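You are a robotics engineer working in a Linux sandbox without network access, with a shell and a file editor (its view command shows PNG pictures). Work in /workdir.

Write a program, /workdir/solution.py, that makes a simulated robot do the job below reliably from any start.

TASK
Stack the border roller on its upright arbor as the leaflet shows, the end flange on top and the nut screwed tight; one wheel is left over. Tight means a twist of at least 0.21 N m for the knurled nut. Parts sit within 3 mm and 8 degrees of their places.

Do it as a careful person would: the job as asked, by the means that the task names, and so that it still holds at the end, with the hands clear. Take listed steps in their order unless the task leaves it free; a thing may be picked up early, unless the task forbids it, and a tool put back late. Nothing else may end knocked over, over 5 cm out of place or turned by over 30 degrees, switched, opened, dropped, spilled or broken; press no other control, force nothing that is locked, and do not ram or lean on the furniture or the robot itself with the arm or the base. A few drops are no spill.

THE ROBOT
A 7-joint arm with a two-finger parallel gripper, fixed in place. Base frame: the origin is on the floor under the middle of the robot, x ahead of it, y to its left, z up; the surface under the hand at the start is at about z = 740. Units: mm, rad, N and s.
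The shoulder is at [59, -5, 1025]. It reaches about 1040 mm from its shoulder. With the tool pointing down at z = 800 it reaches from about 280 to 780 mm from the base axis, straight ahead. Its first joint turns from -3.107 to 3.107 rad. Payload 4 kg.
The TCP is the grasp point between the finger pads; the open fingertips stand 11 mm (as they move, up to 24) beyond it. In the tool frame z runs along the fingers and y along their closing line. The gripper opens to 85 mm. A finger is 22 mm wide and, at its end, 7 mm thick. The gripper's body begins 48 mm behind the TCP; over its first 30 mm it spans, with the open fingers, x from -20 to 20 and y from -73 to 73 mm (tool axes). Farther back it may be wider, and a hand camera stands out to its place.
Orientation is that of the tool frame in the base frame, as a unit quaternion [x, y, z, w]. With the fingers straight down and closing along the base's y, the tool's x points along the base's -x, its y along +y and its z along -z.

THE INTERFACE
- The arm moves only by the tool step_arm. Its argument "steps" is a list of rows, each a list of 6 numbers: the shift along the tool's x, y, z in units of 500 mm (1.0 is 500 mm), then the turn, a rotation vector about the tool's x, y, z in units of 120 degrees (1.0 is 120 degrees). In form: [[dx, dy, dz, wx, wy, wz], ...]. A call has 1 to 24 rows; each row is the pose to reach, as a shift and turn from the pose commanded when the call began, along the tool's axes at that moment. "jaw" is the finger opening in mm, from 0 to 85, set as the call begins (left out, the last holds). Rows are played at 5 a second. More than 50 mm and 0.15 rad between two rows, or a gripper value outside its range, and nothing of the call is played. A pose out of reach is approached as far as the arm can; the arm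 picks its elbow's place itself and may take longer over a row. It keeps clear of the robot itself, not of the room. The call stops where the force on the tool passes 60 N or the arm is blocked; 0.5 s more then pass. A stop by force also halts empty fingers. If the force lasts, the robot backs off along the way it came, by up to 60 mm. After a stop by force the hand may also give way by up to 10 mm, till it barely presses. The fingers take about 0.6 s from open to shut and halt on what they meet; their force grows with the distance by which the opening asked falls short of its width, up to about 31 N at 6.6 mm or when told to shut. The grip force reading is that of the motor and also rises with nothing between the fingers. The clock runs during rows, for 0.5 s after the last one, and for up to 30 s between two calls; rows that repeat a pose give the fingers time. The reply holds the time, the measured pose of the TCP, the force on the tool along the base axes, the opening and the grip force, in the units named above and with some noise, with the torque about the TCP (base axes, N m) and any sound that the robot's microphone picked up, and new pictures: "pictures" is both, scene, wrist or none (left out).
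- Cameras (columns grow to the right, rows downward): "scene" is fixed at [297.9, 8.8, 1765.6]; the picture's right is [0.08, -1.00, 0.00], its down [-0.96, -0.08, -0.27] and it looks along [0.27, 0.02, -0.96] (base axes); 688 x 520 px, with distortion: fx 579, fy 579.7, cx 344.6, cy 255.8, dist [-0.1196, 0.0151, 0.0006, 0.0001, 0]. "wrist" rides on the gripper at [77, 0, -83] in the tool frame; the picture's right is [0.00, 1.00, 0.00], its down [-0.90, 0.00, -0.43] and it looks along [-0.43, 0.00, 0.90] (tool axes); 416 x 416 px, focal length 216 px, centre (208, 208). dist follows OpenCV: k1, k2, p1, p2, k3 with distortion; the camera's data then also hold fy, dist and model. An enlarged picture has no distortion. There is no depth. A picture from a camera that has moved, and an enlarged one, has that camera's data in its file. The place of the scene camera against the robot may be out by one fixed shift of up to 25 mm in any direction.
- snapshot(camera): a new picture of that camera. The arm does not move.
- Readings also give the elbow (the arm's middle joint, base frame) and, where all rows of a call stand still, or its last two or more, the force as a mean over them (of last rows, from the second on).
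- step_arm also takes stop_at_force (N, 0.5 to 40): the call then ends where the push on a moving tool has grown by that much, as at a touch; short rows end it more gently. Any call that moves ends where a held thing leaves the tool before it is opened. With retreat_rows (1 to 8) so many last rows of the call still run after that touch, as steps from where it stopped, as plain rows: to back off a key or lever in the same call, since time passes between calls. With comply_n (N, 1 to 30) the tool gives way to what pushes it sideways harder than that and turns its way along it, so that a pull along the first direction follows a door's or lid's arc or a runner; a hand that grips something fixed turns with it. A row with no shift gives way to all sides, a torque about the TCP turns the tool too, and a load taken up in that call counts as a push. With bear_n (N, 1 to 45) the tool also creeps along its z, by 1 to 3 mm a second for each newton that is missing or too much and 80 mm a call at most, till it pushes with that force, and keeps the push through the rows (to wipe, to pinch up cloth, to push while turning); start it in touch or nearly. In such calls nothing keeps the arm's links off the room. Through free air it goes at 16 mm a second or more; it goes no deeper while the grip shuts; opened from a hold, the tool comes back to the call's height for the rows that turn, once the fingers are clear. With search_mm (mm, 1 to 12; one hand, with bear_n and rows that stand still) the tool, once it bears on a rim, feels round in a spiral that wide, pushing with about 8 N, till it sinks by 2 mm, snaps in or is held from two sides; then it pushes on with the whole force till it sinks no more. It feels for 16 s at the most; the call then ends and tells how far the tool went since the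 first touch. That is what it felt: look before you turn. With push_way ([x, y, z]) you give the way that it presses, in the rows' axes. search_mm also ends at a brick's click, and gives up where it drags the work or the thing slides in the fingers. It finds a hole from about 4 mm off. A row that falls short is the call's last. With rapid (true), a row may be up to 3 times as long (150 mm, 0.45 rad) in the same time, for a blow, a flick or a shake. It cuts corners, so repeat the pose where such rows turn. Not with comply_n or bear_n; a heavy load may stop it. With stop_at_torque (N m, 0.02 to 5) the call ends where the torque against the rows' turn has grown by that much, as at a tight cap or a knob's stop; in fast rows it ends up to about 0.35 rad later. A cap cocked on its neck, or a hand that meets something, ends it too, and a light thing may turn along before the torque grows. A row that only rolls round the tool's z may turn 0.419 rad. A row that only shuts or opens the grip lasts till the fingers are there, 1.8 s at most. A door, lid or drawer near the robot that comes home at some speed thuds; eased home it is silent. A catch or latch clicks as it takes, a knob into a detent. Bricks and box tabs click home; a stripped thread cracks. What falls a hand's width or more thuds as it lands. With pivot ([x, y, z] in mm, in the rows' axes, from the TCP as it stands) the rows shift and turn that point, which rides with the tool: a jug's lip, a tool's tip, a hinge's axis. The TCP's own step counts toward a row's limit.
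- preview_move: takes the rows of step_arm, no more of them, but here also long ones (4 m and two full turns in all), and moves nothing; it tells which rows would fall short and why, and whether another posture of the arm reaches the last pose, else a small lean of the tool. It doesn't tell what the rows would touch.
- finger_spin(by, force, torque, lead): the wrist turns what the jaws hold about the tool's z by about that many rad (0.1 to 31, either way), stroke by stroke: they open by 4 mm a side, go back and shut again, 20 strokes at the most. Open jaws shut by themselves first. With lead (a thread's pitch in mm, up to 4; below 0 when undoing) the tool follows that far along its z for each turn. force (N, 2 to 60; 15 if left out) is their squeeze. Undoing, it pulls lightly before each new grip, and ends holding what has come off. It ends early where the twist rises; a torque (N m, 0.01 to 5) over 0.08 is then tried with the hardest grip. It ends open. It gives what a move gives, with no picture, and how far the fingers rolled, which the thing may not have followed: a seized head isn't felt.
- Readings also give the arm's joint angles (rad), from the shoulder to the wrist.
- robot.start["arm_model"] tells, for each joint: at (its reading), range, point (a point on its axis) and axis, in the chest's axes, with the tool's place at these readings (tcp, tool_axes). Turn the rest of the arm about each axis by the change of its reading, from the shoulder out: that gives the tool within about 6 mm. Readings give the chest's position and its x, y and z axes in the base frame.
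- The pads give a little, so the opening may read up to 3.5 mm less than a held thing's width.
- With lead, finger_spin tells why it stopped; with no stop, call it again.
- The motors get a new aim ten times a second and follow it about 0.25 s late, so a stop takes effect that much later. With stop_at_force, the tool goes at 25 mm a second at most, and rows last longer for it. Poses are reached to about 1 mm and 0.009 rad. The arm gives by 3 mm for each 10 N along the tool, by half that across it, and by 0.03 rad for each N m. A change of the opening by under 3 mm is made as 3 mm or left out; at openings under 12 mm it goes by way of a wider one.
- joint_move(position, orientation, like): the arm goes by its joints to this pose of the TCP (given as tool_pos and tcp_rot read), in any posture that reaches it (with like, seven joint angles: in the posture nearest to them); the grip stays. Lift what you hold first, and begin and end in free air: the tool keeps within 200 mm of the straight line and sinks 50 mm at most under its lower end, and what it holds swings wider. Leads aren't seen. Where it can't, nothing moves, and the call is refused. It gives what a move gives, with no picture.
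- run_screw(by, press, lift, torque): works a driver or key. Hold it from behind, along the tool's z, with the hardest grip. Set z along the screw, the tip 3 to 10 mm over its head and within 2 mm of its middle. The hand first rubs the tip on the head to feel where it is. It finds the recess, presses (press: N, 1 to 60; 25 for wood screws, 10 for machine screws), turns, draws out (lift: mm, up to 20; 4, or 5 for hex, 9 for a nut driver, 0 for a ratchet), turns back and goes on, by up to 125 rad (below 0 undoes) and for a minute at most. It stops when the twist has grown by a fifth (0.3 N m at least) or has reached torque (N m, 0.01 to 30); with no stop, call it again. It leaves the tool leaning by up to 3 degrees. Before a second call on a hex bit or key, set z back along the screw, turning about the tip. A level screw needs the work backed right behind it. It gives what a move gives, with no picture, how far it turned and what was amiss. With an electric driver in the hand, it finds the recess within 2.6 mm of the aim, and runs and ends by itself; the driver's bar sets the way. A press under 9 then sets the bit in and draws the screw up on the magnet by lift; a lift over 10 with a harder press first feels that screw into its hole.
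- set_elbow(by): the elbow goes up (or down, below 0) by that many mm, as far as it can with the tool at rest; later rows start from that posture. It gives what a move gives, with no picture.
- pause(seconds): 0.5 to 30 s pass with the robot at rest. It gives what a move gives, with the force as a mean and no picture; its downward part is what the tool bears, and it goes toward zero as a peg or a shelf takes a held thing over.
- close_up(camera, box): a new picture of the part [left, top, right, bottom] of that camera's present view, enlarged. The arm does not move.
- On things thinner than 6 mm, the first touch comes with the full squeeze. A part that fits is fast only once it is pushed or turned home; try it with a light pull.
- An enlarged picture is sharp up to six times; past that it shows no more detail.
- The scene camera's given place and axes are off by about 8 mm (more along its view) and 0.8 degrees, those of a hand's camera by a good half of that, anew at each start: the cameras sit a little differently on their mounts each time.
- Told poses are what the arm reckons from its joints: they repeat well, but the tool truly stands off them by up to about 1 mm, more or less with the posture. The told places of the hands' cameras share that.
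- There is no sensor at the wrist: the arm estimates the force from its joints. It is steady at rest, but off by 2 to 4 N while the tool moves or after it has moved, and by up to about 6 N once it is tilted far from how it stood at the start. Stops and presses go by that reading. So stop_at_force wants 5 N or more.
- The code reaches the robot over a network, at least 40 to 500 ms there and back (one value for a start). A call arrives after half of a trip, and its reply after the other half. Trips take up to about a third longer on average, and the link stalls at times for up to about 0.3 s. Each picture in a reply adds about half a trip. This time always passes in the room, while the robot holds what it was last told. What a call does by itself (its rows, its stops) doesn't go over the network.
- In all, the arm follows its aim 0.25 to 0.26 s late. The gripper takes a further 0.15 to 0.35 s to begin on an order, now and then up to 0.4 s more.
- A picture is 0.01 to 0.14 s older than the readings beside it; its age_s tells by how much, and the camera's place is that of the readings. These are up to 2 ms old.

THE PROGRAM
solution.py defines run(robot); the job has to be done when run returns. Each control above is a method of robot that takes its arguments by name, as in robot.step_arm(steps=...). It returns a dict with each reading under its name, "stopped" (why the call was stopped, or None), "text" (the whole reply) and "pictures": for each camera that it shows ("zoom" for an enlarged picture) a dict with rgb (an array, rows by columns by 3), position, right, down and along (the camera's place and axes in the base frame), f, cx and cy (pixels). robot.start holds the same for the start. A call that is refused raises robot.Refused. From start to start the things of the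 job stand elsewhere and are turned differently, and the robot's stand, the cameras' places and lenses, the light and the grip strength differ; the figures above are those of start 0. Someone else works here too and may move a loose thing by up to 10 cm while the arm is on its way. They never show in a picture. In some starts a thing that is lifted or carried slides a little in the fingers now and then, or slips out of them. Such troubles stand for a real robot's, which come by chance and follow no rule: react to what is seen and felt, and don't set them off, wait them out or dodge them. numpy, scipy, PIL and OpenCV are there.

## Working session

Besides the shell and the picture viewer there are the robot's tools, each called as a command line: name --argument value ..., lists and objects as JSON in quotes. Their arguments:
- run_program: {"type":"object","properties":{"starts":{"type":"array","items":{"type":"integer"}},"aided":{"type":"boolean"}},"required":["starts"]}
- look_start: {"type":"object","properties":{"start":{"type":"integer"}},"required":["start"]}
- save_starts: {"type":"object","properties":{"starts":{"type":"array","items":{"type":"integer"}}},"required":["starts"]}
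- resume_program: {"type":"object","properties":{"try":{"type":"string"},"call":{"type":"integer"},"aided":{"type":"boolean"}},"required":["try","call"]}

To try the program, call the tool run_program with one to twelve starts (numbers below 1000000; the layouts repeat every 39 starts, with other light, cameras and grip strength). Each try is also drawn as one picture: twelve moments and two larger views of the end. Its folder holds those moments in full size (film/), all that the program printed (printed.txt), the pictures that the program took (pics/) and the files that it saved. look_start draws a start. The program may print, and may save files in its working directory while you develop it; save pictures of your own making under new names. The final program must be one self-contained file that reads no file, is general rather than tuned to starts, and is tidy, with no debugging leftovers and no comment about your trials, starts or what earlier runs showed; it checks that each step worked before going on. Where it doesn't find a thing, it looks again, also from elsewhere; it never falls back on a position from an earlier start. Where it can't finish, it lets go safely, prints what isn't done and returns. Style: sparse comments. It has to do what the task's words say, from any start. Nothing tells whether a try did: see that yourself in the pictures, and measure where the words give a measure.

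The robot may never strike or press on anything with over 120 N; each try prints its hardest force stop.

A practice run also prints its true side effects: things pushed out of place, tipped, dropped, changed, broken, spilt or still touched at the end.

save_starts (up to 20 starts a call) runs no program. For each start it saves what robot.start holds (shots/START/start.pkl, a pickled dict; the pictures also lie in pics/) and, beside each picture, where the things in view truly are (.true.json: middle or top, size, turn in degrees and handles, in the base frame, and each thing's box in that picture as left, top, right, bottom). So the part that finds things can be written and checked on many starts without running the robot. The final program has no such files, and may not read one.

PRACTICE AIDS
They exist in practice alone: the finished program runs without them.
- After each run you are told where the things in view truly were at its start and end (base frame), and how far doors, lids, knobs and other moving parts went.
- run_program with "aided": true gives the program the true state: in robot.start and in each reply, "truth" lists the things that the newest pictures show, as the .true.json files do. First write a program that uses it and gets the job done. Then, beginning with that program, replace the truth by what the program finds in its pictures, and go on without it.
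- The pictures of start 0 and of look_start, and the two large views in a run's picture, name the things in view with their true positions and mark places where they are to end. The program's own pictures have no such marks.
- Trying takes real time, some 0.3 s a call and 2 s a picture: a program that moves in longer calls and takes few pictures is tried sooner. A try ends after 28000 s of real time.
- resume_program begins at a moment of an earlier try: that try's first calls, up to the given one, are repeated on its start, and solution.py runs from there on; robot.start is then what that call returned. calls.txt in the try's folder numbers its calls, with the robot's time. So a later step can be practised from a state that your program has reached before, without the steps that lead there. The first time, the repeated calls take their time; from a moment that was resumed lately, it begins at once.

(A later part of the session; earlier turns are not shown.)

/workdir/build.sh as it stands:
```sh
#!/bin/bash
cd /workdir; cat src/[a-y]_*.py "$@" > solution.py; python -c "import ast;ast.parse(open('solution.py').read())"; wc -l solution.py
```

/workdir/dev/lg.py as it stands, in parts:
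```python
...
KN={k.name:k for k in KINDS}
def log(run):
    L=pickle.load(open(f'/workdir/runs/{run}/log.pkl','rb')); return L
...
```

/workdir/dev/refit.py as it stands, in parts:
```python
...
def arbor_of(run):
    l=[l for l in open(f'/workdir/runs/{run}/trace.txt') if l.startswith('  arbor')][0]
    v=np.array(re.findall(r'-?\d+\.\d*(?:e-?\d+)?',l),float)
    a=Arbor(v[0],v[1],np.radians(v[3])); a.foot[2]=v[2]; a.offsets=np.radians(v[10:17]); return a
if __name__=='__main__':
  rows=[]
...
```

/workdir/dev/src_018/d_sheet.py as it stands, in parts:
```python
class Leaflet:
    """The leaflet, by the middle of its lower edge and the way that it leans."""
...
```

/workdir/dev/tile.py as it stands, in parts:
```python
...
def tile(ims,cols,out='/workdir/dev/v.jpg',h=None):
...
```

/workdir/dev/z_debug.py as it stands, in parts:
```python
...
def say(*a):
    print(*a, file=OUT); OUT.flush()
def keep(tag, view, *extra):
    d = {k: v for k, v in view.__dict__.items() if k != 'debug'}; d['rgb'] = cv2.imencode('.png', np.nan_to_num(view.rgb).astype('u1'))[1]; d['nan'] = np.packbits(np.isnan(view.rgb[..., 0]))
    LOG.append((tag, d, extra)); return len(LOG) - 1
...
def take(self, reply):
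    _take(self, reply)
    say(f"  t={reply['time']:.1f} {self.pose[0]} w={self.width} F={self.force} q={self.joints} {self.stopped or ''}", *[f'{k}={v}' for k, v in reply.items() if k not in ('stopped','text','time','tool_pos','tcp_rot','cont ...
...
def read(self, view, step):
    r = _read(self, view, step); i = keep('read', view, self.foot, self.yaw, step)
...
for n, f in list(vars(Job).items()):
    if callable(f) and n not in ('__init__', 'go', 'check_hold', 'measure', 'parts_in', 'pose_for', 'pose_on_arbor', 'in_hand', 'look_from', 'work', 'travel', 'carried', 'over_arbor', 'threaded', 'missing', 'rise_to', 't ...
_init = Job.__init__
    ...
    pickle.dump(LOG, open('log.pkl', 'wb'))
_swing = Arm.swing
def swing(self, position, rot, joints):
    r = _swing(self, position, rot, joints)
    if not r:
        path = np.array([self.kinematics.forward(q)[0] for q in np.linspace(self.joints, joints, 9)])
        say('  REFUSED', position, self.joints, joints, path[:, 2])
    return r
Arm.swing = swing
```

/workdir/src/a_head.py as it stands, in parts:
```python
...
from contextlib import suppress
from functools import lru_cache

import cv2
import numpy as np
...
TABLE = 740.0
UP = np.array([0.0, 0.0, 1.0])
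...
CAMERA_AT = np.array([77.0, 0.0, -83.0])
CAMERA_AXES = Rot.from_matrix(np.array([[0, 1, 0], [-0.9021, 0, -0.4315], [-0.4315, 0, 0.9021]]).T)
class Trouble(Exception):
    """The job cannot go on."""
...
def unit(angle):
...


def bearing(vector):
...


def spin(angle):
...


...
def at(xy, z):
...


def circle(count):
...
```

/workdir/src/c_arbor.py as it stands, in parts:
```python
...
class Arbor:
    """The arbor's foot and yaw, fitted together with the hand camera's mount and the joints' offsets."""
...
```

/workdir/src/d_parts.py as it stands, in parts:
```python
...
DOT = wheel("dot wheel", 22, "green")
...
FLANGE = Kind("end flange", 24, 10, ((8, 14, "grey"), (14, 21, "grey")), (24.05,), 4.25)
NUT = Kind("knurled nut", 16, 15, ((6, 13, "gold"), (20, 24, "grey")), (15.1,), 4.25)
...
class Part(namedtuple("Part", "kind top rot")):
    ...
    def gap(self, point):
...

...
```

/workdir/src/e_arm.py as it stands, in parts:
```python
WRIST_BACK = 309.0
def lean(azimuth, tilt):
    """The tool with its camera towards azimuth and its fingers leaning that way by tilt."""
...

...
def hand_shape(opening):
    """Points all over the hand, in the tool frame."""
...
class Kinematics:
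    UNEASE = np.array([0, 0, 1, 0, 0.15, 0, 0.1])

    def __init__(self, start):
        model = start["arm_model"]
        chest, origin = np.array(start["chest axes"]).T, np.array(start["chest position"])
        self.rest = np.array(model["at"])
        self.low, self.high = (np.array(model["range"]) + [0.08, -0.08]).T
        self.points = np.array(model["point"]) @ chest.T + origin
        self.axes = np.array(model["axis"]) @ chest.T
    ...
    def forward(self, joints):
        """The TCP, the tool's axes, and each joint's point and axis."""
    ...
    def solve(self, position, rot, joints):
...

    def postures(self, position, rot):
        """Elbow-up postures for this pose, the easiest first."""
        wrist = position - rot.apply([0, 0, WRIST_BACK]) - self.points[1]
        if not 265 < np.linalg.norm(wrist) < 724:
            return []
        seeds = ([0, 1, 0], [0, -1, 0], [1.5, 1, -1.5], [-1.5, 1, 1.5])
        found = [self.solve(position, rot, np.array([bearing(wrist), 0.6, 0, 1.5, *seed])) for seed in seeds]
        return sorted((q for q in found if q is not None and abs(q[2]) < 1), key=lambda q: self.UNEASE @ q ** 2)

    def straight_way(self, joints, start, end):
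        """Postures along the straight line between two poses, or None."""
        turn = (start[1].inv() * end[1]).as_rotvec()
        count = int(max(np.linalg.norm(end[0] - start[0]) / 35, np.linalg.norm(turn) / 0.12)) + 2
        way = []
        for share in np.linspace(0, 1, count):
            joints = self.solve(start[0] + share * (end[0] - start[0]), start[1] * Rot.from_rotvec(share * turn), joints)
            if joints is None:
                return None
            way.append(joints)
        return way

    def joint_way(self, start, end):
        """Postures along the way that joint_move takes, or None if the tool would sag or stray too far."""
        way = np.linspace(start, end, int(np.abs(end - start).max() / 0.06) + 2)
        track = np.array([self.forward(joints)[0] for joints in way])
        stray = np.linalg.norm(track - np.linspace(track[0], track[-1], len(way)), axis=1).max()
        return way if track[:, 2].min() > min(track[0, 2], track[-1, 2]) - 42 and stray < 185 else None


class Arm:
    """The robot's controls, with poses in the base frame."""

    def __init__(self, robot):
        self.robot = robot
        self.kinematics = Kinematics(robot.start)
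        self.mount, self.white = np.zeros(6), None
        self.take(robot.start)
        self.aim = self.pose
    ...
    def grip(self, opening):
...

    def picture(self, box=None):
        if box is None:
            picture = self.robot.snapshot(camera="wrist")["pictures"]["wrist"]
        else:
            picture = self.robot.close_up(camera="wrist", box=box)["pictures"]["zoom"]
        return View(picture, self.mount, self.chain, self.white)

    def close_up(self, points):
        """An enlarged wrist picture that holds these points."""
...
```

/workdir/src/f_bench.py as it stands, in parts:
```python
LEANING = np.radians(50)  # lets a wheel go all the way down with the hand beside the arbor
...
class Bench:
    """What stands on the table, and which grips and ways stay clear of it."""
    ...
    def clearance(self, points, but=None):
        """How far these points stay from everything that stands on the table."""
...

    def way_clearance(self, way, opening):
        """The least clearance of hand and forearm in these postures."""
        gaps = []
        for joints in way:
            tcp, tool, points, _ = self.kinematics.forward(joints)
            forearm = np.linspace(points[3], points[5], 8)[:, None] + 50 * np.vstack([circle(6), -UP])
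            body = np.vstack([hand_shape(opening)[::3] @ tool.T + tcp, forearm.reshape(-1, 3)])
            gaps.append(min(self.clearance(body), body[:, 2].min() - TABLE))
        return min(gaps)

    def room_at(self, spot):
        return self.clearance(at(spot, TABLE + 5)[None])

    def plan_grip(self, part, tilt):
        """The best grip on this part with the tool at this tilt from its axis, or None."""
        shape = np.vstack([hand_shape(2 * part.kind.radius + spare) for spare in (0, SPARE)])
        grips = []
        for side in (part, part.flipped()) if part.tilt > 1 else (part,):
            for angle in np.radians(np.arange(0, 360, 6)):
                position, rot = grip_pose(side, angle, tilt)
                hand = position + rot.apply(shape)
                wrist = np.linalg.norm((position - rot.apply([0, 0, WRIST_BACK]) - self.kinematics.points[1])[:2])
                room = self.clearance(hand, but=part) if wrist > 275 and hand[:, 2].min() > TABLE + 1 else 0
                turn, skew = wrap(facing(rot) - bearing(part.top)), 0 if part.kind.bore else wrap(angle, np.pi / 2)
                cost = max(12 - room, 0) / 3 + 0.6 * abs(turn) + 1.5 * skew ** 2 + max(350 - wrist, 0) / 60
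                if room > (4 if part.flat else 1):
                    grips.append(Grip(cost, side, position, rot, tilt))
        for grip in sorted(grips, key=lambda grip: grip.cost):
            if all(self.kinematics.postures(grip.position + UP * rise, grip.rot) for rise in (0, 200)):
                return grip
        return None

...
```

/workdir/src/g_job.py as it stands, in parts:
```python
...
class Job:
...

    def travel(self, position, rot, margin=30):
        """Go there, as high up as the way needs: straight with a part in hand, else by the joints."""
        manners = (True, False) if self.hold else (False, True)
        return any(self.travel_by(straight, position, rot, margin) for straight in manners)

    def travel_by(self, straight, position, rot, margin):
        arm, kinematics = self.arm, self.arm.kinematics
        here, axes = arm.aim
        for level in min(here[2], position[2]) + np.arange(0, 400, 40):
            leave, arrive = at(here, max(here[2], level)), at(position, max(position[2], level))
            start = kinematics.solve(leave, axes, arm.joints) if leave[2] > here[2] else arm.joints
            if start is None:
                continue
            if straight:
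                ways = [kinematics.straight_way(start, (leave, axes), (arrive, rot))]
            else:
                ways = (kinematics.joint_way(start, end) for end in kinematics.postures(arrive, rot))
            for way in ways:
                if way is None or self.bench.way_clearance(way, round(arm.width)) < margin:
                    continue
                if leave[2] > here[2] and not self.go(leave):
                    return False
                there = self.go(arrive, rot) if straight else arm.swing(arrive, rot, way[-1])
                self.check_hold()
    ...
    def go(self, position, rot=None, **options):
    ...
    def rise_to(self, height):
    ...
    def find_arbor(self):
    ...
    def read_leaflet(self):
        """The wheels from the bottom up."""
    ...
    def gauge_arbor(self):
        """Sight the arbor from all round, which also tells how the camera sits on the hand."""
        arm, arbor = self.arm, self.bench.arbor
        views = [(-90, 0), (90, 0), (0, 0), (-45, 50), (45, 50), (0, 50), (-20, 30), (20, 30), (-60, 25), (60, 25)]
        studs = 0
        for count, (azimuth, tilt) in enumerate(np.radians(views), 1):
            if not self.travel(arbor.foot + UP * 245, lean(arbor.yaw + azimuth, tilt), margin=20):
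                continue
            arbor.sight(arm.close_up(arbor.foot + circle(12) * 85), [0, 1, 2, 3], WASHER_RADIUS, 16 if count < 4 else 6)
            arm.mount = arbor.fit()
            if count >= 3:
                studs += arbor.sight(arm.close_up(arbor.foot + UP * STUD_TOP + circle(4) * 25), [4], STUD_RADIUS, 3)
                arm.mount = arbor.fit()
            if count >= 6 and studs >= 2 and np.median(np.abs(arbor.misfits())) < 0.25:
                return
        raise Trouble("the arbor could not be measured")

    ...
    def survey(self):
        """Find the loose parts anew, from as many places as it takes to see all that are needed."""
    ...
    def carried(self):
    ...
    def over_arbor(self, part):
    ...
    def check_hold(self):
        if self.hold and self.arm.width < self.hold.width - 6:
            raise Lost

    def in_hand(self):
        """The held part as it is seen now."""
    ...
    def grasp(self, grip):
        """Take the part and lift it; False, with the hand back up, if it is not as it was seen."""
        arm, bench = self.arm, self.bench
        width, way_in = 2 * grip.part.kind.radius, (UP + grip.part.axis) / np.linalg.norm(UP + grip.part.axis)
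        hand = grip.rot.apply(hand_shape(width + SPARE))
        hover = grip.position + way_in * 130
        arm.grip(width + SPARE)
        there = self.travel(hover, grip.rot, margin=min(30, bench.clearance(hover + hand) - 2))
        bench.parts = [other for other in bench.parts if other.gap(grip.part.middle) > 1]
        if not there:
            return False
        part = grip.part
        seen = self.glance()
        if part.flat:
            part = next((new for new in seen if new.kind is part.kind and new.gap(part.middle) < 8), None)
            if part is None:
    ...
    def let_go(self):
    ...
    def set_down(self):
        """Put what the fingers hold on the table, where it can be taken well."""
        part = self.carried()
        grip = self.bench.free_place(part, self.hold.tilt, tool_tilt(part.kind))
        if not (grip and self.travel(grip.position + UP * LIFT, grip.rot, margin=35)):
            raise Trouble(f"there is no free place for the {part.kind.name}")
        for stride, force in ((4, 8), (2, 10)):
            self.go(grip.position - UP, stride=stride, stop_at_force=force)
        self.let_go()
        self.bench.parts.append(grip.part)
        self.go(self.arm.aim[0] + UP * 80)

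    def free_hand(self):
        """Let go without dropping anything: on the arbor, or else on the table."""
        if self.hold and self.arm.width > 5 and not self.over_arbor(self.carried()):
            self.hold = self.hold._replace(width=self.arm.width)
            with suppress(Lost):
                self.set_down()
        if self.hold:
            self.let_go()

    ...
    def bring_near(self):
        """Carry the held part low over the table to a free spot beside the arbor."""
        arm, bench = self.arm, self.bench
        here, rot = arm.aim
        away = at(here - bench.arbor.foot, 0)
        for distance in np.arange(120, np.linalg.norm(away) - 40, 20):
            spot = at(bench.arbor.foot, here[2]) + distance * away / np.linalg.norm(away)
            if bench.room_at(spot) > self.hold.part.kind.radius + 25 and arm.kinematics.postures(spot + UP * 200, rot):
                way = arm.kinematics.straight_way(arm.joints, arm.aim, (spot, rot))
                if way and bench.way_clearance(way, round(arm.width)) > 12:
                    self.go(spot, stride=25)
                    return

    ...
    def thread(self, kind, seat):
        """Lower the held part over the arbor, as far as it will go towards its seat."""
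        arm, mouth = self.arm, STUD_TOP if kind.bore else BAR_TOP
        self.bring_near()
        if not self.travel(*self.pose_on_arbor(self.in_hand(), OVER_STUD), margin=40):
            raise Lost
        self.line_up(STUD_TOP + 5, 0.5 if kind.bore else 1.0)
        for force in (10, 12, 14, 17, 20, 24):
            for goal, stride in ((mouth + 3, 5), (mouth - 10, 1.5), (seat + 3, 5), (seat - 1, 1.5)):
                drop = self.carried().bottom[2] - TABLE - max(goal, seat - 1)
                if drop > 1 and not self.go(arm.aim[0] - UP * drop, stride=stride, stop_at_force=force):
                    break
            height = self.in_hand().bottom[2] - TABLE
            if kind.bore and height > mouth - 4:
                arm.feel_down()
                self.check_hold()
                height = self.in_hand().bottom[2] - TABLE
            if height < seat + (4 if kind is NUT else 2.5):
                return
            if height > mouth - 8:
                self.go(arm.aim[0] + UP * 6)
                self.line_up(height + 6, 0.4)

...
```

```bash
cd /workdir && python - <<'EOF'
p='src/e_arm.py'; s=open(p).read()
s=s.replace("UNEASE = np.array([0, 0, 1, 0, 0.15, 0, 0.1])","UNEASE = np.array([0, 0, 1, 0, 0.15, 0, 0.15])")
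a=s.index('    def postures('); b=s.index('    def straight_way')
s=s[:a]+'''    def posture(self, position, rot):
        """The easiest elbow-up posture for this pose, or None."""
        wrist = position - rot.apply([0, 0, WRIST_BACK]) - self.points[1]
        if not 265 < np.linalg.norm(wrist) < 724:
            return None
        seeds = ([0, 1, 0], [0, -1, 0], [1.5, 1, -1.5], [-1.5, 1, 1.5], [2, -1, -1], [-2, -1, 1])
        found = [self.solve(position, rot, np.array([bearing(wrist), 0.6, 0, 1.5, *seed])) for seed in seeds]
        return min((q for q in found if q is not None and abs(q[2]) < 1), key=lambda q: self.UNEASE @ q ** 2, default=None)

    def reaches(self, position, rot):
        return self.posture(position, rot) is not None

'''+s[b:]
a=s.index('    def joint_way('); b=s.index('class Arm')
s=s[:a]+'''    def joint_way(self, joints, end):
        """Postures along the way that the joints take to this pose, or None if the tool would sag too far."""
        goal = self.posture(*end)
        if goal is None:
            return None
        way = np.linspace(joints, goal, int(np.abs(goal - joints).max() / 0.06) + 2)
        track = [self.forward(joints)[0][2] for joints in way]
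        return way if min(track) > min(track[0], track[-1], TABLE + 320) - 42 else None


'''+s[b:]
a=s.index('    def swing('); b=s.index('    def picture(')
s=s[:a]+'''    def swing(self, way):
        """Go along this way by the joints, in pieces if it is refused as a whole; False if that fails."""
        position, tool = self.kinematics.forward(way[-1])[:2]
        rot = Rot.from_matrix(tool)
        try:
            self.take(self.robot.joint_move(position=position.tolist(), orientation=rot.as_quat().tolist(),
                                            like=way[-1].tolist()))
        except self.robot.Refused:
            half = len(way) // 2
            return half > 3 and self.swing(way[:half + 1]) and self.swing(way[half:])
        self.aim = self.pose if self.stopped else (position, rot)
        return not self.stopped

'''+s[b:]
open(p,'w').write(s)

p='src/f_bench.py'; s=open(p).read()
s=s.replace("self.kinematics.postures(","self.kinematics.reaches("); open(p,'w').write(s)

p='src/g_job.py'; s=open(p).read()
s=s.replace("arm.kinematics.postures(","arm.kinematics.reaches(")
a=s.index('    def travel('); b=s.index('    def go(')
s=s[:a]+'''    def travel(self, position, rot, margin=30):
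        """Go there, as high up as the way needs: by the joints, or else straight."""
        return any(self.travel_by(straight, position, rot, margin) for straight in (False, True))

    def travel_by(self, straight, position, rot, margin):
        arm, kinematics = self.arm, self.arm.kinematics
        here, axes = arm.aim
        for level in min(here[2], position[2]) + np.arange(0, 520, 40):
            leave, arrive = at(here, max(here[2], level)), at(position, max(position[2], level))
            start = kinematics.solve(leave, axes, arm.joints) if leave[2] > here[2] else arm.joints
            if start is None:
                continue
            way = kinematics.straight_way(start, (leave, axes), (arrive, rot)) if straight else kinematics.joint_way(start, (arrive, rot))
            if way is None or self.bench.way_clearance(way, round(arm.width)) < margin:
                continue
            if leave[2] > here[2]:
                return self.go(leave) and self.travel_by(straight, position, rot, margin - 2)
            there = self.go(arrive, rot) if straight else arm.swing(way)
            self.check_hold()
            return there and (arrive[2] == position[2] or self.go(position))
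        return False

'''+s[b:]
s=s.replace('''        if self.hold and self.arm.width > 5 and not self.over_arbor(self.carried()):
            self.hold = self.hold._replace(width=self.arm.width)
            with suppress(Lost):
                self.set_down()
''','''        if self.hold and not self.over_arbor(self.carried()):
            self.arm.grip(0)
            self.hold = self.hold._replace(width=self.arm.width)
            if self.arm.width > 5:
                with suppress(Lost):
                    self.set_down()
''')
s=s.replace('''        if self.hold and self.arm.width < self.hold.width - 6:''','''        if self.hold and (self.arm.width < self.hold.width - 6 or "left the tool" in (self.arm.stopped or "")):''')
open(p,'w').write(s)

p='dev/z_debug.py'; s=open(p).read()
a=s.index('_swing = Arm.swing')
s=s[:a]+'''_swing = Arm.swing
def swing(self, way):
    say('  swing to', way[-1], len(way))
    r = _swing(self, way)
    if not r: say('  REFUSED')
    return r
Arm.swing = swing
'''
open(p,'w').write(s)
EOF
cat > dev/t2.py <<'EOF'
from lib import *
import time
K=Kinematics(start(3)); b=Bench(K); b.arbor=Arbor(600,0,0); b.leaflet=Leaflet(850,0,0)
Q=[]
for r in ('019_start3','019_start2'):
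    for l in open(f'/workdir/runs/{r}/trace.txt'):
        m=re.search(r'q=\[([^\]]*)\]',l)
        if m: Q.append(np.array(m.group(1).split(),float))
Q=np.array(Q); Q=Q[np.argsort(-(Q**2)@K.UNEASE)][:150:15]
stations = [(-160, -250), (-160, 250), (-110, 0), (30, 280), (30, -280), (-150, -520), (-150, 520), (60, 0), (-260, 0)]
goals=[]
for a,s in stations:
    c=b.arbor.foot+[a,s,460]; rot=lean(bearing(c)/2,np.radians(15)); goals.append((c-rot.apply(CAMERA_AT),rot))
goals.append((b.arbor.foot+UP*234,lean(0,LEANING))); goals.append((b.arbor.foot+UP*234,lean(0,0)))
t=time.time()
for q in Q:
    here,tool=K.forward(q)[:2]; axes=Rot.from_matrix(tool); row=[]
    for position,rot in goals:
        ok=-1
        for level in min(here[2], position[2]) + np.arange(0, 520, 40):
            leave, arrive = at(here, max(here[2], level)), at(position, max(position[2], level))
            st = K.solve(leave, axes, q) if leave[2] > here[2] else q
            if st is None: continue
            way=K.joint_way(st,(arrive,rot))
            if way is not None and b.way_clearance(way,85)>30: ok=int(level); break
        row.append(ok)
    print(q,int(here[2]),row)
print(time.time()-t)
EOF
cd dev && python t2.py
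```

```text
[-1.11  0.4  -1.74  1.42  0.4   1.77  2.58] 1171 [1099, 1099, 1099, 1099, 1099, 1099, 1099, 1099, 1099, 1014, 974]
[ 0.17  0.55 -0.69  1.08 -2.67 -1.39  2.59] 1103 [1099, 1099, 1099, 1099, 1099, 1099, 1099, 1099, 1099, 974, 974]
[ 1.88 -0.54  1.16  1.42  0.52  1.91  2.55] 1186 [1099, 1099, 1099, 1099, 1099, 1099, 1099, 1099, 1099, 974, 974]
[ 0.74  0.64 -0.7   0.94 -2.54 -1.51  2.28] 1101 [1099, 1099, 1099, 1099, 1099, 1099, 1099, 1099, 1099, 974, 974]
[ 0.45  0.44  0.55  2.14 -2.33  0.41  2.29] 956 [996, 996, 996, 996, 996, 996, 996, 996, 996, 1036, 996]
[-0.77  0.82 -0.13  2.18 -1.52  0.77  2.96] 803 [803, 843, 803, 963, 803, 803, 963, 963, 803, 1123, 963]
[ 0.95  0.95  0.19  2.01  1.24  0.76 -2.84] 762 [802, 802, 802, 802, 1002, 1002, 802, 802, 802, 1122, 882]
[ 0.13  0.59  0.16  2.12  1.24  0.84 -2.54] 890 [890, 890, 890, 970, 890, 890, 970, 890, 890, 1090, 1010]
[ 0.96  0.56  0.89  2.04 -1.01 -0.04  0.44] 959 [999, 999, 999, 999, 999, 999, 999, 999, 999, 1039, 1039]
[ 0.54  0.45  0.15  1.9   1.16  0.81 -2.04] 983 [983, 983, 983, 983, 983, 983, 983, 983, 983, 1094, 1014]
9.221704483032227
```

```bash
cd /workdir && cat > dev/z_scatter.py <<'EOF'


def scatter(job, seed):
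    rng = np.random.default_rng(seed)
    arm, bench = job.arm, job.bench
    job.find_arbor(); job.to_do = job.read_leaflet() + [FLANGE, NUT]; job.gauge_arbor(); job.survey()
    todo = [p for p in bench.parts if p.kind is not DOT]
    rng.shuffle(idx := np.arange(len(todo)))
    modes = ['edge', 'plate', 'edge', 'plate', 'edge', 'part', 'edge', 'plate', 'edge']
    placed = []; sides = [1, -1, 0]
    for i, mode in zip(idx, modes):
        p = min(bench.parts, key=lambda q: q.gap(todo[i].top))
        grip = bench.plan_grip(p, LEANING)
        try:
            if not (grip and job.grasp(grip)): continue
            part = job.in_hand(); r = part.kind.radius; pos, rot = arm.pose
            if mode == 'edge':
                for _ in range(30):
                    new = lean(bearing(pos) + rng.uniform(-2.2, 2.2), -np.radians(40))
                    turn = new * rot.inv(); mid = at(part.middle, TABLE + r + 1); goal = mid + turn.apply(pos - part.middle)
                    if all(arm.kinematics.reaches(goal + UP * h, new) for h in (0, 70)) and bench.clearance(goal + new.apply(hand_shape(2 * r + 16))) > 5: break
                else: job.set_down(); continue
                if not job.travel(goal + UP * 70, new): job.set_down(); continue
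                job.go(goal, stride=5, stop_at_force=8)
            else:
                a = bench.arbor
                if mode == 'plate':
                    side = sides.pop(0)
                    local = [rng.uniform(-25, 25), side * (64 + rng.uniform(0.2, 0.6) * r)] if side else [-39 - 0.75 * r, rng.uniform(-40, 40)]
                    mid = a.foot + spin(a.yaw).apply([*local, 22 + part.kind.height / 2]); az = a.yaw + (side * 0.0 if side else 0)
                else:
                    o = [q for q in bench.parts if q.kind is DOT][0]
                    mid = o.top + unit(rng.uniform(0, 6.28)) * rng.uniform(22, 36) + UP * (5 + part.kind.height / 2); az = bearing(mid)
                for extra in (0, 0.5, -0.5, 1.0, -1.0, 1.5, -1.5):
                    new = lean(az + extra, LEANING); turn = new * rot.inv(); goal = mid + turn.apply(pos - part.middle)
                    if all(arm.kinematics.reaches(goal + UP * h, new) for h in (0, 100)) and bench.clearance(goal + new.apply(hand_shape(2 * r + 16))) > 3: break
                else: job.set_down(); continue
                if not job.travel(goal + UP * 60, new, margin=3): job.set_down(); continue
                job.go(goal, stride=5, stop_at_force=8)
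            q = job.carried(); job.let_go(); job.go(arm.aim[0] + UP * 100)
            bench.parts.append(q); placed.append((mode, q))
        except Lost:
            job.free_hand(); job.rise_to(150)
    return placed


def work(job):
    placed = scatter(job, int(abs(job.robot.start['tool_pos'][1]) * 10))
    arm, bench = job.arm, job.bench
    parts = list(bench.parts)
    say('SCATTERED'); job.to_do = []; job.survey(); bench.parts = parts
    for mode, q in placed:
        spot = at(q.middle, TABLE + 18); n = 0
        for az, tilt in ((0, 25), (0, -25), (60, -25), (-60, -25), (120, -25), (-120, -25), (0, 70), (50, 70), (-50, 70)):
            rot = lean(bearing(spot) + np.radians(az), np.radians(tilt))
            camera = spot - (rot * CAMERA_AXES).apply(UP) * 250
            if job.travel(camera - rot.apply(CAMERA_AT), rot):
                view = arm.close_up(spot + circle(12) * 65)
                keep('odd', view, mode, q.kind.name, q.middle, az, tilt); n += 1
        say('odd', mode, q.kind.name, q.middle, n)
    raise Trouble('scatter')
Job.work = work
EOF
./build.sh dev/z_debug.py dev/z_scatter.py
```

```text
1323 solution.py
```

run_program --starts '[1,5,6]' --aided true

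```text
start 1: the program ran to its end; ended at 978 s after 390 calls; force stops 4, the hardest at 81 N; side effects: none; picture: runs/020_start1/film.png
truly, at the start (base frame, mm): stripe wheel middle [443.0, -39.0, 746.0], turned 101.0 degrees; zigzag wheel middle [686.0, 268.0, 751.0], turned -12.0 degrees; spacer wheel middle [629.0, -153.0, 746.0], turned -115.0 degrees; diamond wheel middle [536.0, 169.0, 755.0], turned 44.0 degrees; spacer wheel middle [639.0, 357.0, 746.0], turned 95.0 degrees; zigzag wheel middle [522.0, -209.0, 751.0], turned -51.0 degrees; stripe wheel middle [720.0, 106.0, 746.0], turned 122.0 degrees; end flange middle [508.0, -315.0, 745.0], turned 45.0 degrees; knurled nut middle [759.0, -34.0, 747.0], turned 7.0 degrees
truly, at the end (base frame, mm): stripe wheel middle [583.0, 127.0, 752.0], turned 143.0 degrees; zigzag wheel middle [686.0, 267.0, 768.0], turned 25.0 degrees; spacer wheel middle [629.0, -153.0, 746.0], turned -115.0 degrees; diamond wheel middle [539.0, 171.0, 768.0], turned -140.0 degrees; spacer wheel middle [638.0, 357.0, 761.0], turned 6.0 degrees; zigzag wheel middle [517.0, -205.0, 768.0], turned -20.0 degrees; stripe wheel middle [589.0, -28.0, 752.0], turned -160.0 degrees; end flange middle [523.0, -295.0, 745.0], turned 51.0 degrees; knurled nut middle [591.0, 254.0, 753.0], turned 39.0 degrees; dot wheel middle [557.0, 277.0, 751.0], turned -86.0 degrees
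Not done: all parts; scatter

start 5: the program ran to its end; ended at 710 s after 331 calls; force stops 3, the hardest at 77 N; side effects: roller nut on the floor; picture: runs/020_start5/film.png
truly, at the start (base frame, mm): stripe wheel middle [438.0, -104.0, 746.0], turned 66.0 degrees; zigzag wheel middle [651.0, 205.0, 751.0], turned -76.0 degrees; spacer wheel middle [666.0, -253.0, 746.0], turned -153.0 degrees; diamond wheel middle [560.0, 77.0, 755.0], turned 83.0 degrees; spacer wheel middle [455.0, 283.0, 746.0], turned 135.0 degrees; zigzag wheel middle [364.0, -225.0, 751.0], turned -151.0 degrees; stripe wheel middle [661.0, 61.0, 746.0], turned -14.0 degrees; end flange middle [470.0, 58.0, 745.0], turned -77.0 degrees; knurled nut middle [579.0, -441.0, 747.0], turned -16.0 degrees
truly, at the end (base frame, mm): stripe wheel middle [545.0, -302.0, 746.0], turned 1.0 degrees; zigzag wheel middle [651.0, 205.0, 751.0], turned -76.0 degrees; spacer wheel middle [664.0, -254.0, 761.0], turned -19.0 degrees; diamond wheel middle [602.0, -133.0, 760.0], turned -172.0 degrees; spacer wheel middle [583.0, 186.0, 768.0], turned 176.0 degrees; zigzag wheel middle [595.0, 27.0, 757.0], turned 153.0 degrees; stripe wheel middle [584.0, -202.0, 746.0], turned 67.0 degrees; leaflet middle [904.0, -1.0, 873.0], turned -77.0 degrees; dot wheel middle [560.0, 175.0, 751.0], turned -85.0 degrees
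Not done: all parts; scatter

start 6: the program ran to its end; ended at 759 s after 304 calls; force stops 0; side effects: none; picture: runs/020_start6/film.png
truly, at the start (base frame, mm): stripe wheel middle [653.0, -175.0, 746.0], turned 115.0 degrees; zigzag wheel middle [755.0, 236.0, 751.0], turned -62.0 degrees; spacer wheel middle [781.0, -311.0, 746.0], turned 34.0 degrees; diamond wheel middle [639.0, 68.0, 755.0], turned 174.0 degrees; spacer wheel middle [485.0, 177.0, 746.0], turned 164.0 degrees; zigzag wheel middle [463.0, -158.0, 751.0], turned 51.0 degrees; stripe wheel middle [747.0, 65.0, 746.0], turned 157.0 degrees; end flange middle [649.0, -417.0, 745.0], turned 105.0 degrees; knurled nut middle [649.0, -290.0, 747.0], turned -167.0 degrees
truly, at the end (base frame, mm): stripe wheel middle [649.0, -172.0, 768.0], turned -47.0 degrees; zigzag wheel middle [754.0, 236.0, 768.0], turned 168.0 degrees; spacer wheel middle [706.0, 26.0, 751.0], turned 51.0 degrees; diamond wheel middle [640.0, 69.0, 768.0], turned -8.0 degrees; spacer wheel middle [485.0, 177.0, 746.0], turned 164.0 degrees; zigzag wheel middle [721.0, -125.0, 757.0], turned 80.0 degrees; stripe wheel middle [747.0, 65.0, 746.0], turned 157.0 degrees; end flange middle [640.0, -414.0, 762.0], turned 156.0 degrees; knurled nut middle [649.0, -290.0, 747.0], turned -167.0 degrees
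Not done: all parts; scatter
```

```bash
cd /workdir && for s in 1 5; do echo == $s; grep -n -B5 -E "stopped.*(passed|blocked|60)|REFUSED" runs/020_start$s/trace.txt | sed -E 's/ stopped in row ([0-9]+)=.*//' | cut -c1-200 | head -40; done; grep -h "^odd" runs/020_start*/trace.txt
```

```text
== 1
346-  t=616.0 [ 532.9  298.2 1075.9] w=85.0 F=[-1.6 -1.5  1.8] q=[ 0.63  0.2   0.02  2.32 -0.15 -0.61  0.08] 
347-  t=617.9 [533.7 298.6 835. ] w=85.0 F=[-1.2 -0.1  3.7] q=[ 0.61  1.03  0.    2.41 -0.09 -1.52 -0.03] 
348-  t=619.9 [533.2 298.5 955.5] w=85.0 F=[-1.7  0.2  3.2] q=[ 0.6   0.59 -0.01  2.44 -0.1  -1.11  0.01] 
349-  swing to [-0.03  0.83  0.12  1.64  1.68 -1.31 -0.7 ] 31
350-  t=626.1 [618.2 237.1 955.8] w=85.0 F=[-2.2 -0.6  2.3] q=[-0.01  0.83  0.15  1.65  1.65 -1.34 -0.69] 
351:  t=627.6 [623.1 238.  887.9] w=85.0 F=[-7.7  1.3  4.6] q=[-0.01  0.95  0.13  1.66  1.59 -1.27 -0.53] stopped in row 3: the arm was blocked; the commanded pose is now the measured one the wrist le
352-  t=628.8 [624.  238.3 954.5] w=85.0 F=[-3.4 -0.2  1.8] q=[-0.    0.82  0.14  1.66  1.65 -1.28 -0.67]  the wrist leant on something, up to 16 N= hardest press of base, trunk or arm so far=61 N sto
353-  t=629.9 [619.3 236.5 954.9] w=85.0 F=[-3.7 -0.3  2.9] q=[-0.02  0.83  0.13  1.64  1.67 -1.32 -0.7 ]  hardest press of base, trunk or arm so far=61 N stops so far=1
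354:  t=631.5 [622.1 239.  888.9] w=85.0 F=[-6.9  0.4  2.4] q=[-0.01  0.95  0.13  1.65  1.61 -1.28 -0.53] stopped in row 4: the arm was blocked (hand on something outside); the commanded pose is now t
--
441-  t=875.6 [ 477.7  206.4 1154.7] w=85.0 F=[ 0.2 -0.6  2.7] q=[ 0.36 -0.2  -0.14  2.36 -0.3  -0.25  0.24]  hardest press of base, trunk or arm so far=69 N stops so far=2
442-  t=877.4 [ 476.1  206.8 1154.7] w=85.0 F=[ 0.1 -0.8  2.7] q=[ 0.36 -0.2  -0.15  2.37 -0.31 -0.25  0.24]  hardest press of base, trunk or arm so far=69 N stops so far=2
443-  t=879.5 [ 477.1  206.4 1081.4] w=85.0 F=[-0.8 -0.9  2.6] q=[ 0.42 -0.01 -0.12  2.54 -0.2  -0.62  0.13]  out of reach, approached as far as the arm can=row 3 (row 3: joint 4 at its end (1 is at t
444-  swing to [-0.27  0.65  0.09  1.88  1.79 -1.36 -0.62] 35
445-  t=886.4 [554.8 137.  995.8] w=85.0 F=[-2.1  0.7  2.3] q=[-0.26  0.65  0.1   1.88  1.78 -1.36 -0.62]  hardest press of base, trunk or arm so far=69 N stops so far=2
446:  t=888.0 [559.4 139.4 907.5] w=85.0 F=[-0.8  0.5  2.6] q=[-0.27  0.81  0.06  1.95  1.68 -1.24 -0.27] stopped in row 4: the force on the tool passed its limit at 71 N (the readings are from after 
447-  t=889.5 [559.7 136.4 995.1] w=85.0 F=[-0.3  0.2  1.8] q=[-0.27  0.62  0.09  1.91  1.76 -1.31 -0.52]  hardest press of base, trunk or arm so far=69 N stops so far=3, the hardest at 71 N
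448-  t=890.8 [555.5 134.  996.3] w=85.0 F=[-0.8  1.   2.2] q=[-0.29  0.67  0.08  1.87  1.79 -1.39 -0.63]  hardest press of base, trunk or arm so far=69 N stops so far=3, the hardest at 71 N
449:  t=892.6 [558.3 137.7 909.5] w=85.0 F=[-2.9 -0.4  3.3] q=[-0.28  0.81  0.07  1.94  1.69 -1.27 -0.28] stopped in row 5: the force on the tool passed its limit at 71 N (the readings are from after 
--
464-  t=945.4 [ 572.2  223.2 1075.8] w=85.0 F=[0.2 0.7 3. ] q=[ 0.49  0.2   0.05  2.32 -0.11 -0.59  0.06]  hardest press of base, trunk or arm so far=69 N stops so far=4, the hardest at 71 N
465-  t=947.4 [572.1 223.3 835.5] w=85.0 F=[-0.4  0.4  4. ] q=[ 0.44  1.03 -0.01  2.41 -0.07 -1.52 -0.01]  hardest press of base, trunk or arm so far=69 N stops so far=4, the hardest at 71 N
466-  t=949.9 [572.1 222.9 996.5] w=85.0 F=[-1.  -1.   2.4] q=[ 0.43  0.45 -0.02  2.41 -0.09 -0.94  0.04]  hardest press of base, trunk or arm so far=69 N stops so far=4, the hardest at 71 N
467-  swing to [-0.18  0.77  0.12  1.61  1.71 -1.34 -0.8 ] 32
468-  t=956.3 [647.7 151.3 995.5] w=85.0 F=[-2.6  0.   1.4] q=[-0.18  0.76  0.12  1.61  1.71 -1.33 -0.8 ]  hardest press of base, trunk or arm so far=69 N stops so far=4, the hardest at 71 N
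469:  t=957.8 [651.3 151.8 938.2] w=85.0 F=[-3.4 -1.   2.2] q=[-0.15  0.82  0.12  1.64  1.71 -1.23 -0.71] stopped in row 4: the force on the tool passed its limit at 75 N (the readings are from after 
470-  t=959.0 [650.5 150.9 995.5] w=85.0 F=[-0.5 -0.8  0.3] q=[-0.15  0.73  0.12  1.62  1.74 -1.27 -0.82]  hardest press of base, trunk or arm so far=69 N stops so far=5, the hardest at 75 N
471-  t=960.2 [647.3 150.  995.9] w=85.0 F=[-2.4 -0.2  1.8] q=[-0.2   0.78  0.09  1.61  1.71 -1.34 -0.78]  hardest press of base, trunk or arm so far=69 N stops so far=5, the hardest at 75 N
472:  t=961.8 [650.7 153.8 938.3] w=85.0 F=[-3.2  0.8  2.3] q=[-0.14  0.82  0.13  1.65  1.7  -1.23 -0.7 ] stopped in row 5: the force on the tool passed its limit at 81 N (the readings are from after 
== 5
131-> grasp grip cost 1.14 az -76 tilt 50 diamon [559.4   77.81 770.  ] yaw -10.0 tilt 0.0
132-  t=177.8 [ 576.  -200.3  841.7] w=72.8 F=[-0.4  1.6  1.9] q=[-0.52  0.69 -0.03  2.28  0.32 -0.71 -0.05] 
133-  t=180.6 [ 576.2 -200.5 1122.3] w=72.8 F=[-0.6  1.6  2.4] q=[-1.56  0.3  -1.34  1.87  0.52  0.36 -0.25] 
134-  swing to [ 0.5   0.85 -0.22  1.48 -2.2  -1.43  0.69] 47
135-  t=187.4 [630.2 -95.5 907.2] w=72.8 F=[ 2.4 -6.1  2.3] q=[ 0.04  0.76 -0.35  1.71 -1.77 -1.15  0.48] the force on the tool passed its limit at 72 N (the readings are from after the stop); the com
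136:  REFUSED
--
211-  t=292.5 [ 570.  -435.7  812.6] w=31.2 F=[-0.1  0.7  1.8] q=[-0.78  0.85 -0.03  1.9   0.19 -0.48 -0.07]  stops so far=1, the hardest at 72 N
212-  fit#55 OK knurle [ 576.17 -441.63  804.02] yaw -0.1 tilt 0.5 moved [-1.81 -0.67  3.93] [1.   0.65 1.  ]
213-  t=294.8 [ 569.6 -436.3  972.7] w=31.2 F=[-0.6  1.3  1.7] q=[-0.89  0.53 -0.19  1.81  0.27 -0.06 -0.13]  stops so far=1, the hardest at 72 N
214-  swing to [ 0.36  0.4   0.05  2.33 -1.19 -0.63  0.49] 26
215-  t=299.7 [574.4 -36.6 932.2] w=0.0 F=[-6.   4.8  5.3] q=[ 0.3   0.42  0.08  2.26 -1.13 -0.57  0.53] the held thing left the tool; the commanded pose is now the measured one heard=thud stops so fa
216:  REFUSED
--
289-  t=398.7 [ 523.1   79.9 1257.4] w=85.2 F=[-0.7  3.7  5.1] q=[-0.7  -0.19 -0.3   1.98 -1.35  0.94  0.58]  stops so far=1, the hardest at 72 N
290-  swing to [-0.8  -0.29 -0.38  2.14 -1.52  0.83  1.  ] 8
291-  swing to [-0.76 -0.25 -0.35  2.07 -1.45  0.88  0.82] 5
292-  t=400.3 [ 518.1   77.3 1248.5] w=85.2 F=[-1.1  4.4  5.2] q=[-0.78 -0.24 -0.36  2.07 -1.46  0.88  0.82]  stops so far=1, the hardest at 72 N
293-  swing to [-0.8  -0.29 -0.38  2.14 -1.52  0.83  1.  ] 4
294:  REFUSED
295:  REFUSED
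296:  REFUSED
297:  REFUSED
298:  REFUSED
--
410-  t=685.8 [ 557.1 -314.5  835.9] w=85.2 F=[-1.9  5.6  5.6] q=[-1.    1.09  0.14  1.58  1.68 -1.37 -0.49]  stops so far=1, the hardest at 72 N
411-  t=687.9 [ 557.5 -314.6  996.2] w=85.2 F=[-1.2  3.7  3.5] q=[-0.98  0.78  0.17  1.58  1.76 -1.43 -0.8 ]  stops so far=1, the hardest at 72 N
412-  t=689.0 [ 557.6 -314.4  995.5] w=85.2 F=[-1.4  3.9  3.6] q=[-0.98  0.78  0.17  1.58  1.76 -1.43 -0.79]  stops so far=1, the hardest at 72 N
413-  swing to [ 0.21  0.74 -0.11  1.68 -1.73 -1.34  0.75] 60
414-  t=704.8 [ 624.9 -137.7  995.7] w=85.2 F=[ 0.5 -2.   2. ] q=[ 0.22  0.74 -0.09  1.69 -1.73 -1.33  0.74]  stops so far=1, the hardest at 72 N
415:  t=706.2 [ 628.4 -130.4  906.5] w=85.2 F=[-1.2 -0.5  2.7] q=[ 0.22  0.87 -0.09  1.72 -1.69 -1.23  0.55] stopped in row 4: the force on the tool passed its limit at 77 N (the readings are from aft
416-  t=707.5 [ 628.2 -128.9  996.3] w=85.2 F=[-1.3 -0.7  1.3] q=[ 0.23  0.71 -0.1   1.69 -1.76 -1.28  0.74]  stops so far=2, the hardest at 77 N
417-  t=708.5 [ 625.8 -135.5  996.1] w=85.2 F=[-0.4 -0.2  3.6] q=[ 0.25  0.75 -0.07  1.68 -1.74 -1.34  0.74]  stops so far=2, the hardest at 77 N
418:  t=710.0 [ 629.2 -129.6  909.9] w=85.2 F=[-1.8 -0.9  4.2] q=[ 0.24  0.89 -0.08  1.7  -1.69 -1.28  0.55] stopped in row 4: the force on the tool passed its limit at 75 N (the readings are from aft
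odd edge zigzag wheel [ 523.96 -208.36  769.09] 7
odd plate stripe wheel [584.22 124.02 768.73] 6
odd edge spacer wheel [641.24 358.33 761.95] 5
odd plate stripe wheel [588.58 -24.93 768.37] 7
odd edge diamond wheel [537.11 169.27 769.59] 7
odd part knurled nut [589.97 255.8  773.96] 5
odd edge zigzag wheel [687.06 267.96 768.82] 5
odd plate zigzag wheel [593.36  29.09 772.51] 6
odd plate diamond wheel [ 603.77 -130.89  776.71] 5
odd edge end flange [468.84  58.27 764.89] 8
odd part spacer wheel [582.66 185.28 772.25] 7
odd edge spacer wheel [ 665.19 -254.5   761.57] 5
odd edge zigzag wheel [754.26 238.19 769.69] 6
odd plate spacer wheel [708.03  28.18 767.66] 6
odd edge diamond wheel [640.01  70.74 769.7 ] 6
odd plate zigzag wheel [ 723.2  -118.    773.24] 6
odd edge end flange [ 649.78 -416.66  766.7 ] 6
odd edge stripe wheel [ 652.86 -172.62  769.04] 5
```

```bash
cd /workdir && python - <<'EOF'
p='src/e_arm.py'; s=open(p).read()
s=s.replace("int(np.abs(goal - joints).max() / 0.06) + 2","int(np.linalg.norm(goal - joints) / 0.04) + 2")
s=s.replace("return half > 3 and","return half > 5 and")
s=s.replace("count = int(max(np.linalg.norm(end[0] - start[0]) / 35, np.linalg.norm(turn) / 0.12)) + 2","count = int(max(np.linalg.norm(end[0] - start[0]) / 20, np.linalg.norm(turn) / 0.08)) + 2")
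open(p,'w').write(s)
p='src/f_bench.py'; s=open(p).read()
a=s.index('    def way_clearance('); b=s.index('    def room_at')
s=s[:a]+'''    def is_clear(self, way, opening, margin):
        """Whether hand and forearm keep this margin in all these postures."""
        for joints in way:
            tcp, tool, points, _ = self.kinematics.forward(joints)
            forearm = np.linspace(points[3], points[5], 12)[:, None] + 50 * np.vstack([circle(8), -UP])
            body = np.vstack([hand_shape(round(opening)) @ tool.T + tcp, forearm.reshape(-1, 3)])
            if min(self.clearance(body), body[:, 2].min() - TABLE) < margin:
                return False
        return True

'''+s[b:]
open(p,'w').write(s)
p='src/g_job.py'; s=open(p).read()
a=s.index('    def travel('); b=s.index('    def go(')
s=s[:a]+'''    def plan_way(self, position, rot):
        """The lowest clear way there: its first and last point, its postures, and whether it is straight."""
        arm, kinematics = self.arm, self.arm.kinematics
        here, axes = arm.aim
        goal = kinematics.posture(position, rot)
        if goal is None or not self.bench.is_clear([goal], arm.width, 6):
            return None
        for straight, level in product((False, True), min(here[2], position[2]) + np.arange(0, 520, 40)):
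            leave, arrive = at(here, max(here[2], level)), at(position, max(position[2], level))
            start = kinematics.solve(leave, axes, arm.joints) if leave[2] > here[2] else arm.joints
            if start is not None:
                way = kinematics.straight_way(start, (leave, axes), (arrive, rot)) if straight else kinematics.joint_way(start, (arrive, rot))
                if way is not None and self.bench.is_clear(way, arm.width, 35):
                    return leave, arrive, way, straight
        return None

    def travel(self, position, rot):
        """Go up as far as needed, across, and down; False if there is no way or the arm was stopped."""
        for _ in range(4):
            plan = self.plan_way(position, rot)
            if plan is None:
                break
            leave, arrive, way, straight = plan
            if leave[2] > self.arm.aim[0][2]:
                self.go(leave + UP * 3)
                continue
            there = self.go(arrive, rot) if straight else self.arm.swing(way)
            self.check_hold()
            return there and (arrive[2] == position[2] or self.go(position, rot))
        return False

'''+s[b:]
s=s.replace(", margin=20)",")").replace(", margin=35)",")").replace(", margin=40)",")")
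s=s.replace("self.travel(hover, grip.rot, margin=min(30, bench.clearance(hover + hand) - 2))","self.travel(hover, grip.rot)")
s=s.replace("bench.way_clearance(way, round(arm.width)) > 12","bench.is_clear(way, arm.width, 12)")
s=s.replace("bench.room_at(spot) > self.hold.part.kind.radius + 25","bench.room_at(spot) > self.hold.part.kind.radius + 45")
open(p,'w').write(s)
p='src/a_head.py'; s=open(p).read()
s=s.replace("from functools import lru_cache\n","from functools import lru_cache\nfrom itertools import product\n"); open(p,'w').write(s)
p='dev/z_debug.py'; s=open(p).read()
s=s.replace("'travel_by'","'plan_way'"); open(p,'w').write(s)
EOF
cat > dev/odd.py <<'EOF'
from refit import *
def cases():
    out=[]
    for s in (1,5,6):
        run=f'020_start{s}'; L=log(run); a=arbor_of(run); cur=None
        for e in L:
            if e[0]=='odd':
                mode,name,mid,az,tilt=e[2]
                if cur is None or not np.allclose(cur['mid'],mid): cur=dict(s=s,mode=mode,kind=KN[name],mid=mid,views=[],dirs=[],arbor=a); out.append(cur)
                cur['views'].append(view(e)); cur['dirs'].append((az,tilt))
    return out
if __name__=='__main__':
    C=cases(); ims=[]
    for c in [C[i] for i in (0,1,2,5,7,10,13,16)]:
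        for k in range(5):
            im=bgr(c['views'][k].rgb); cv2.putText(im,str(c['dirs'][k]),(5,30),0,1,(0,255,255),2); ims.append(im)
    tile(ims,10,h=200,out='v.jpg')
EOF
cd dev && python odd.py
```

```text
(no output)
```

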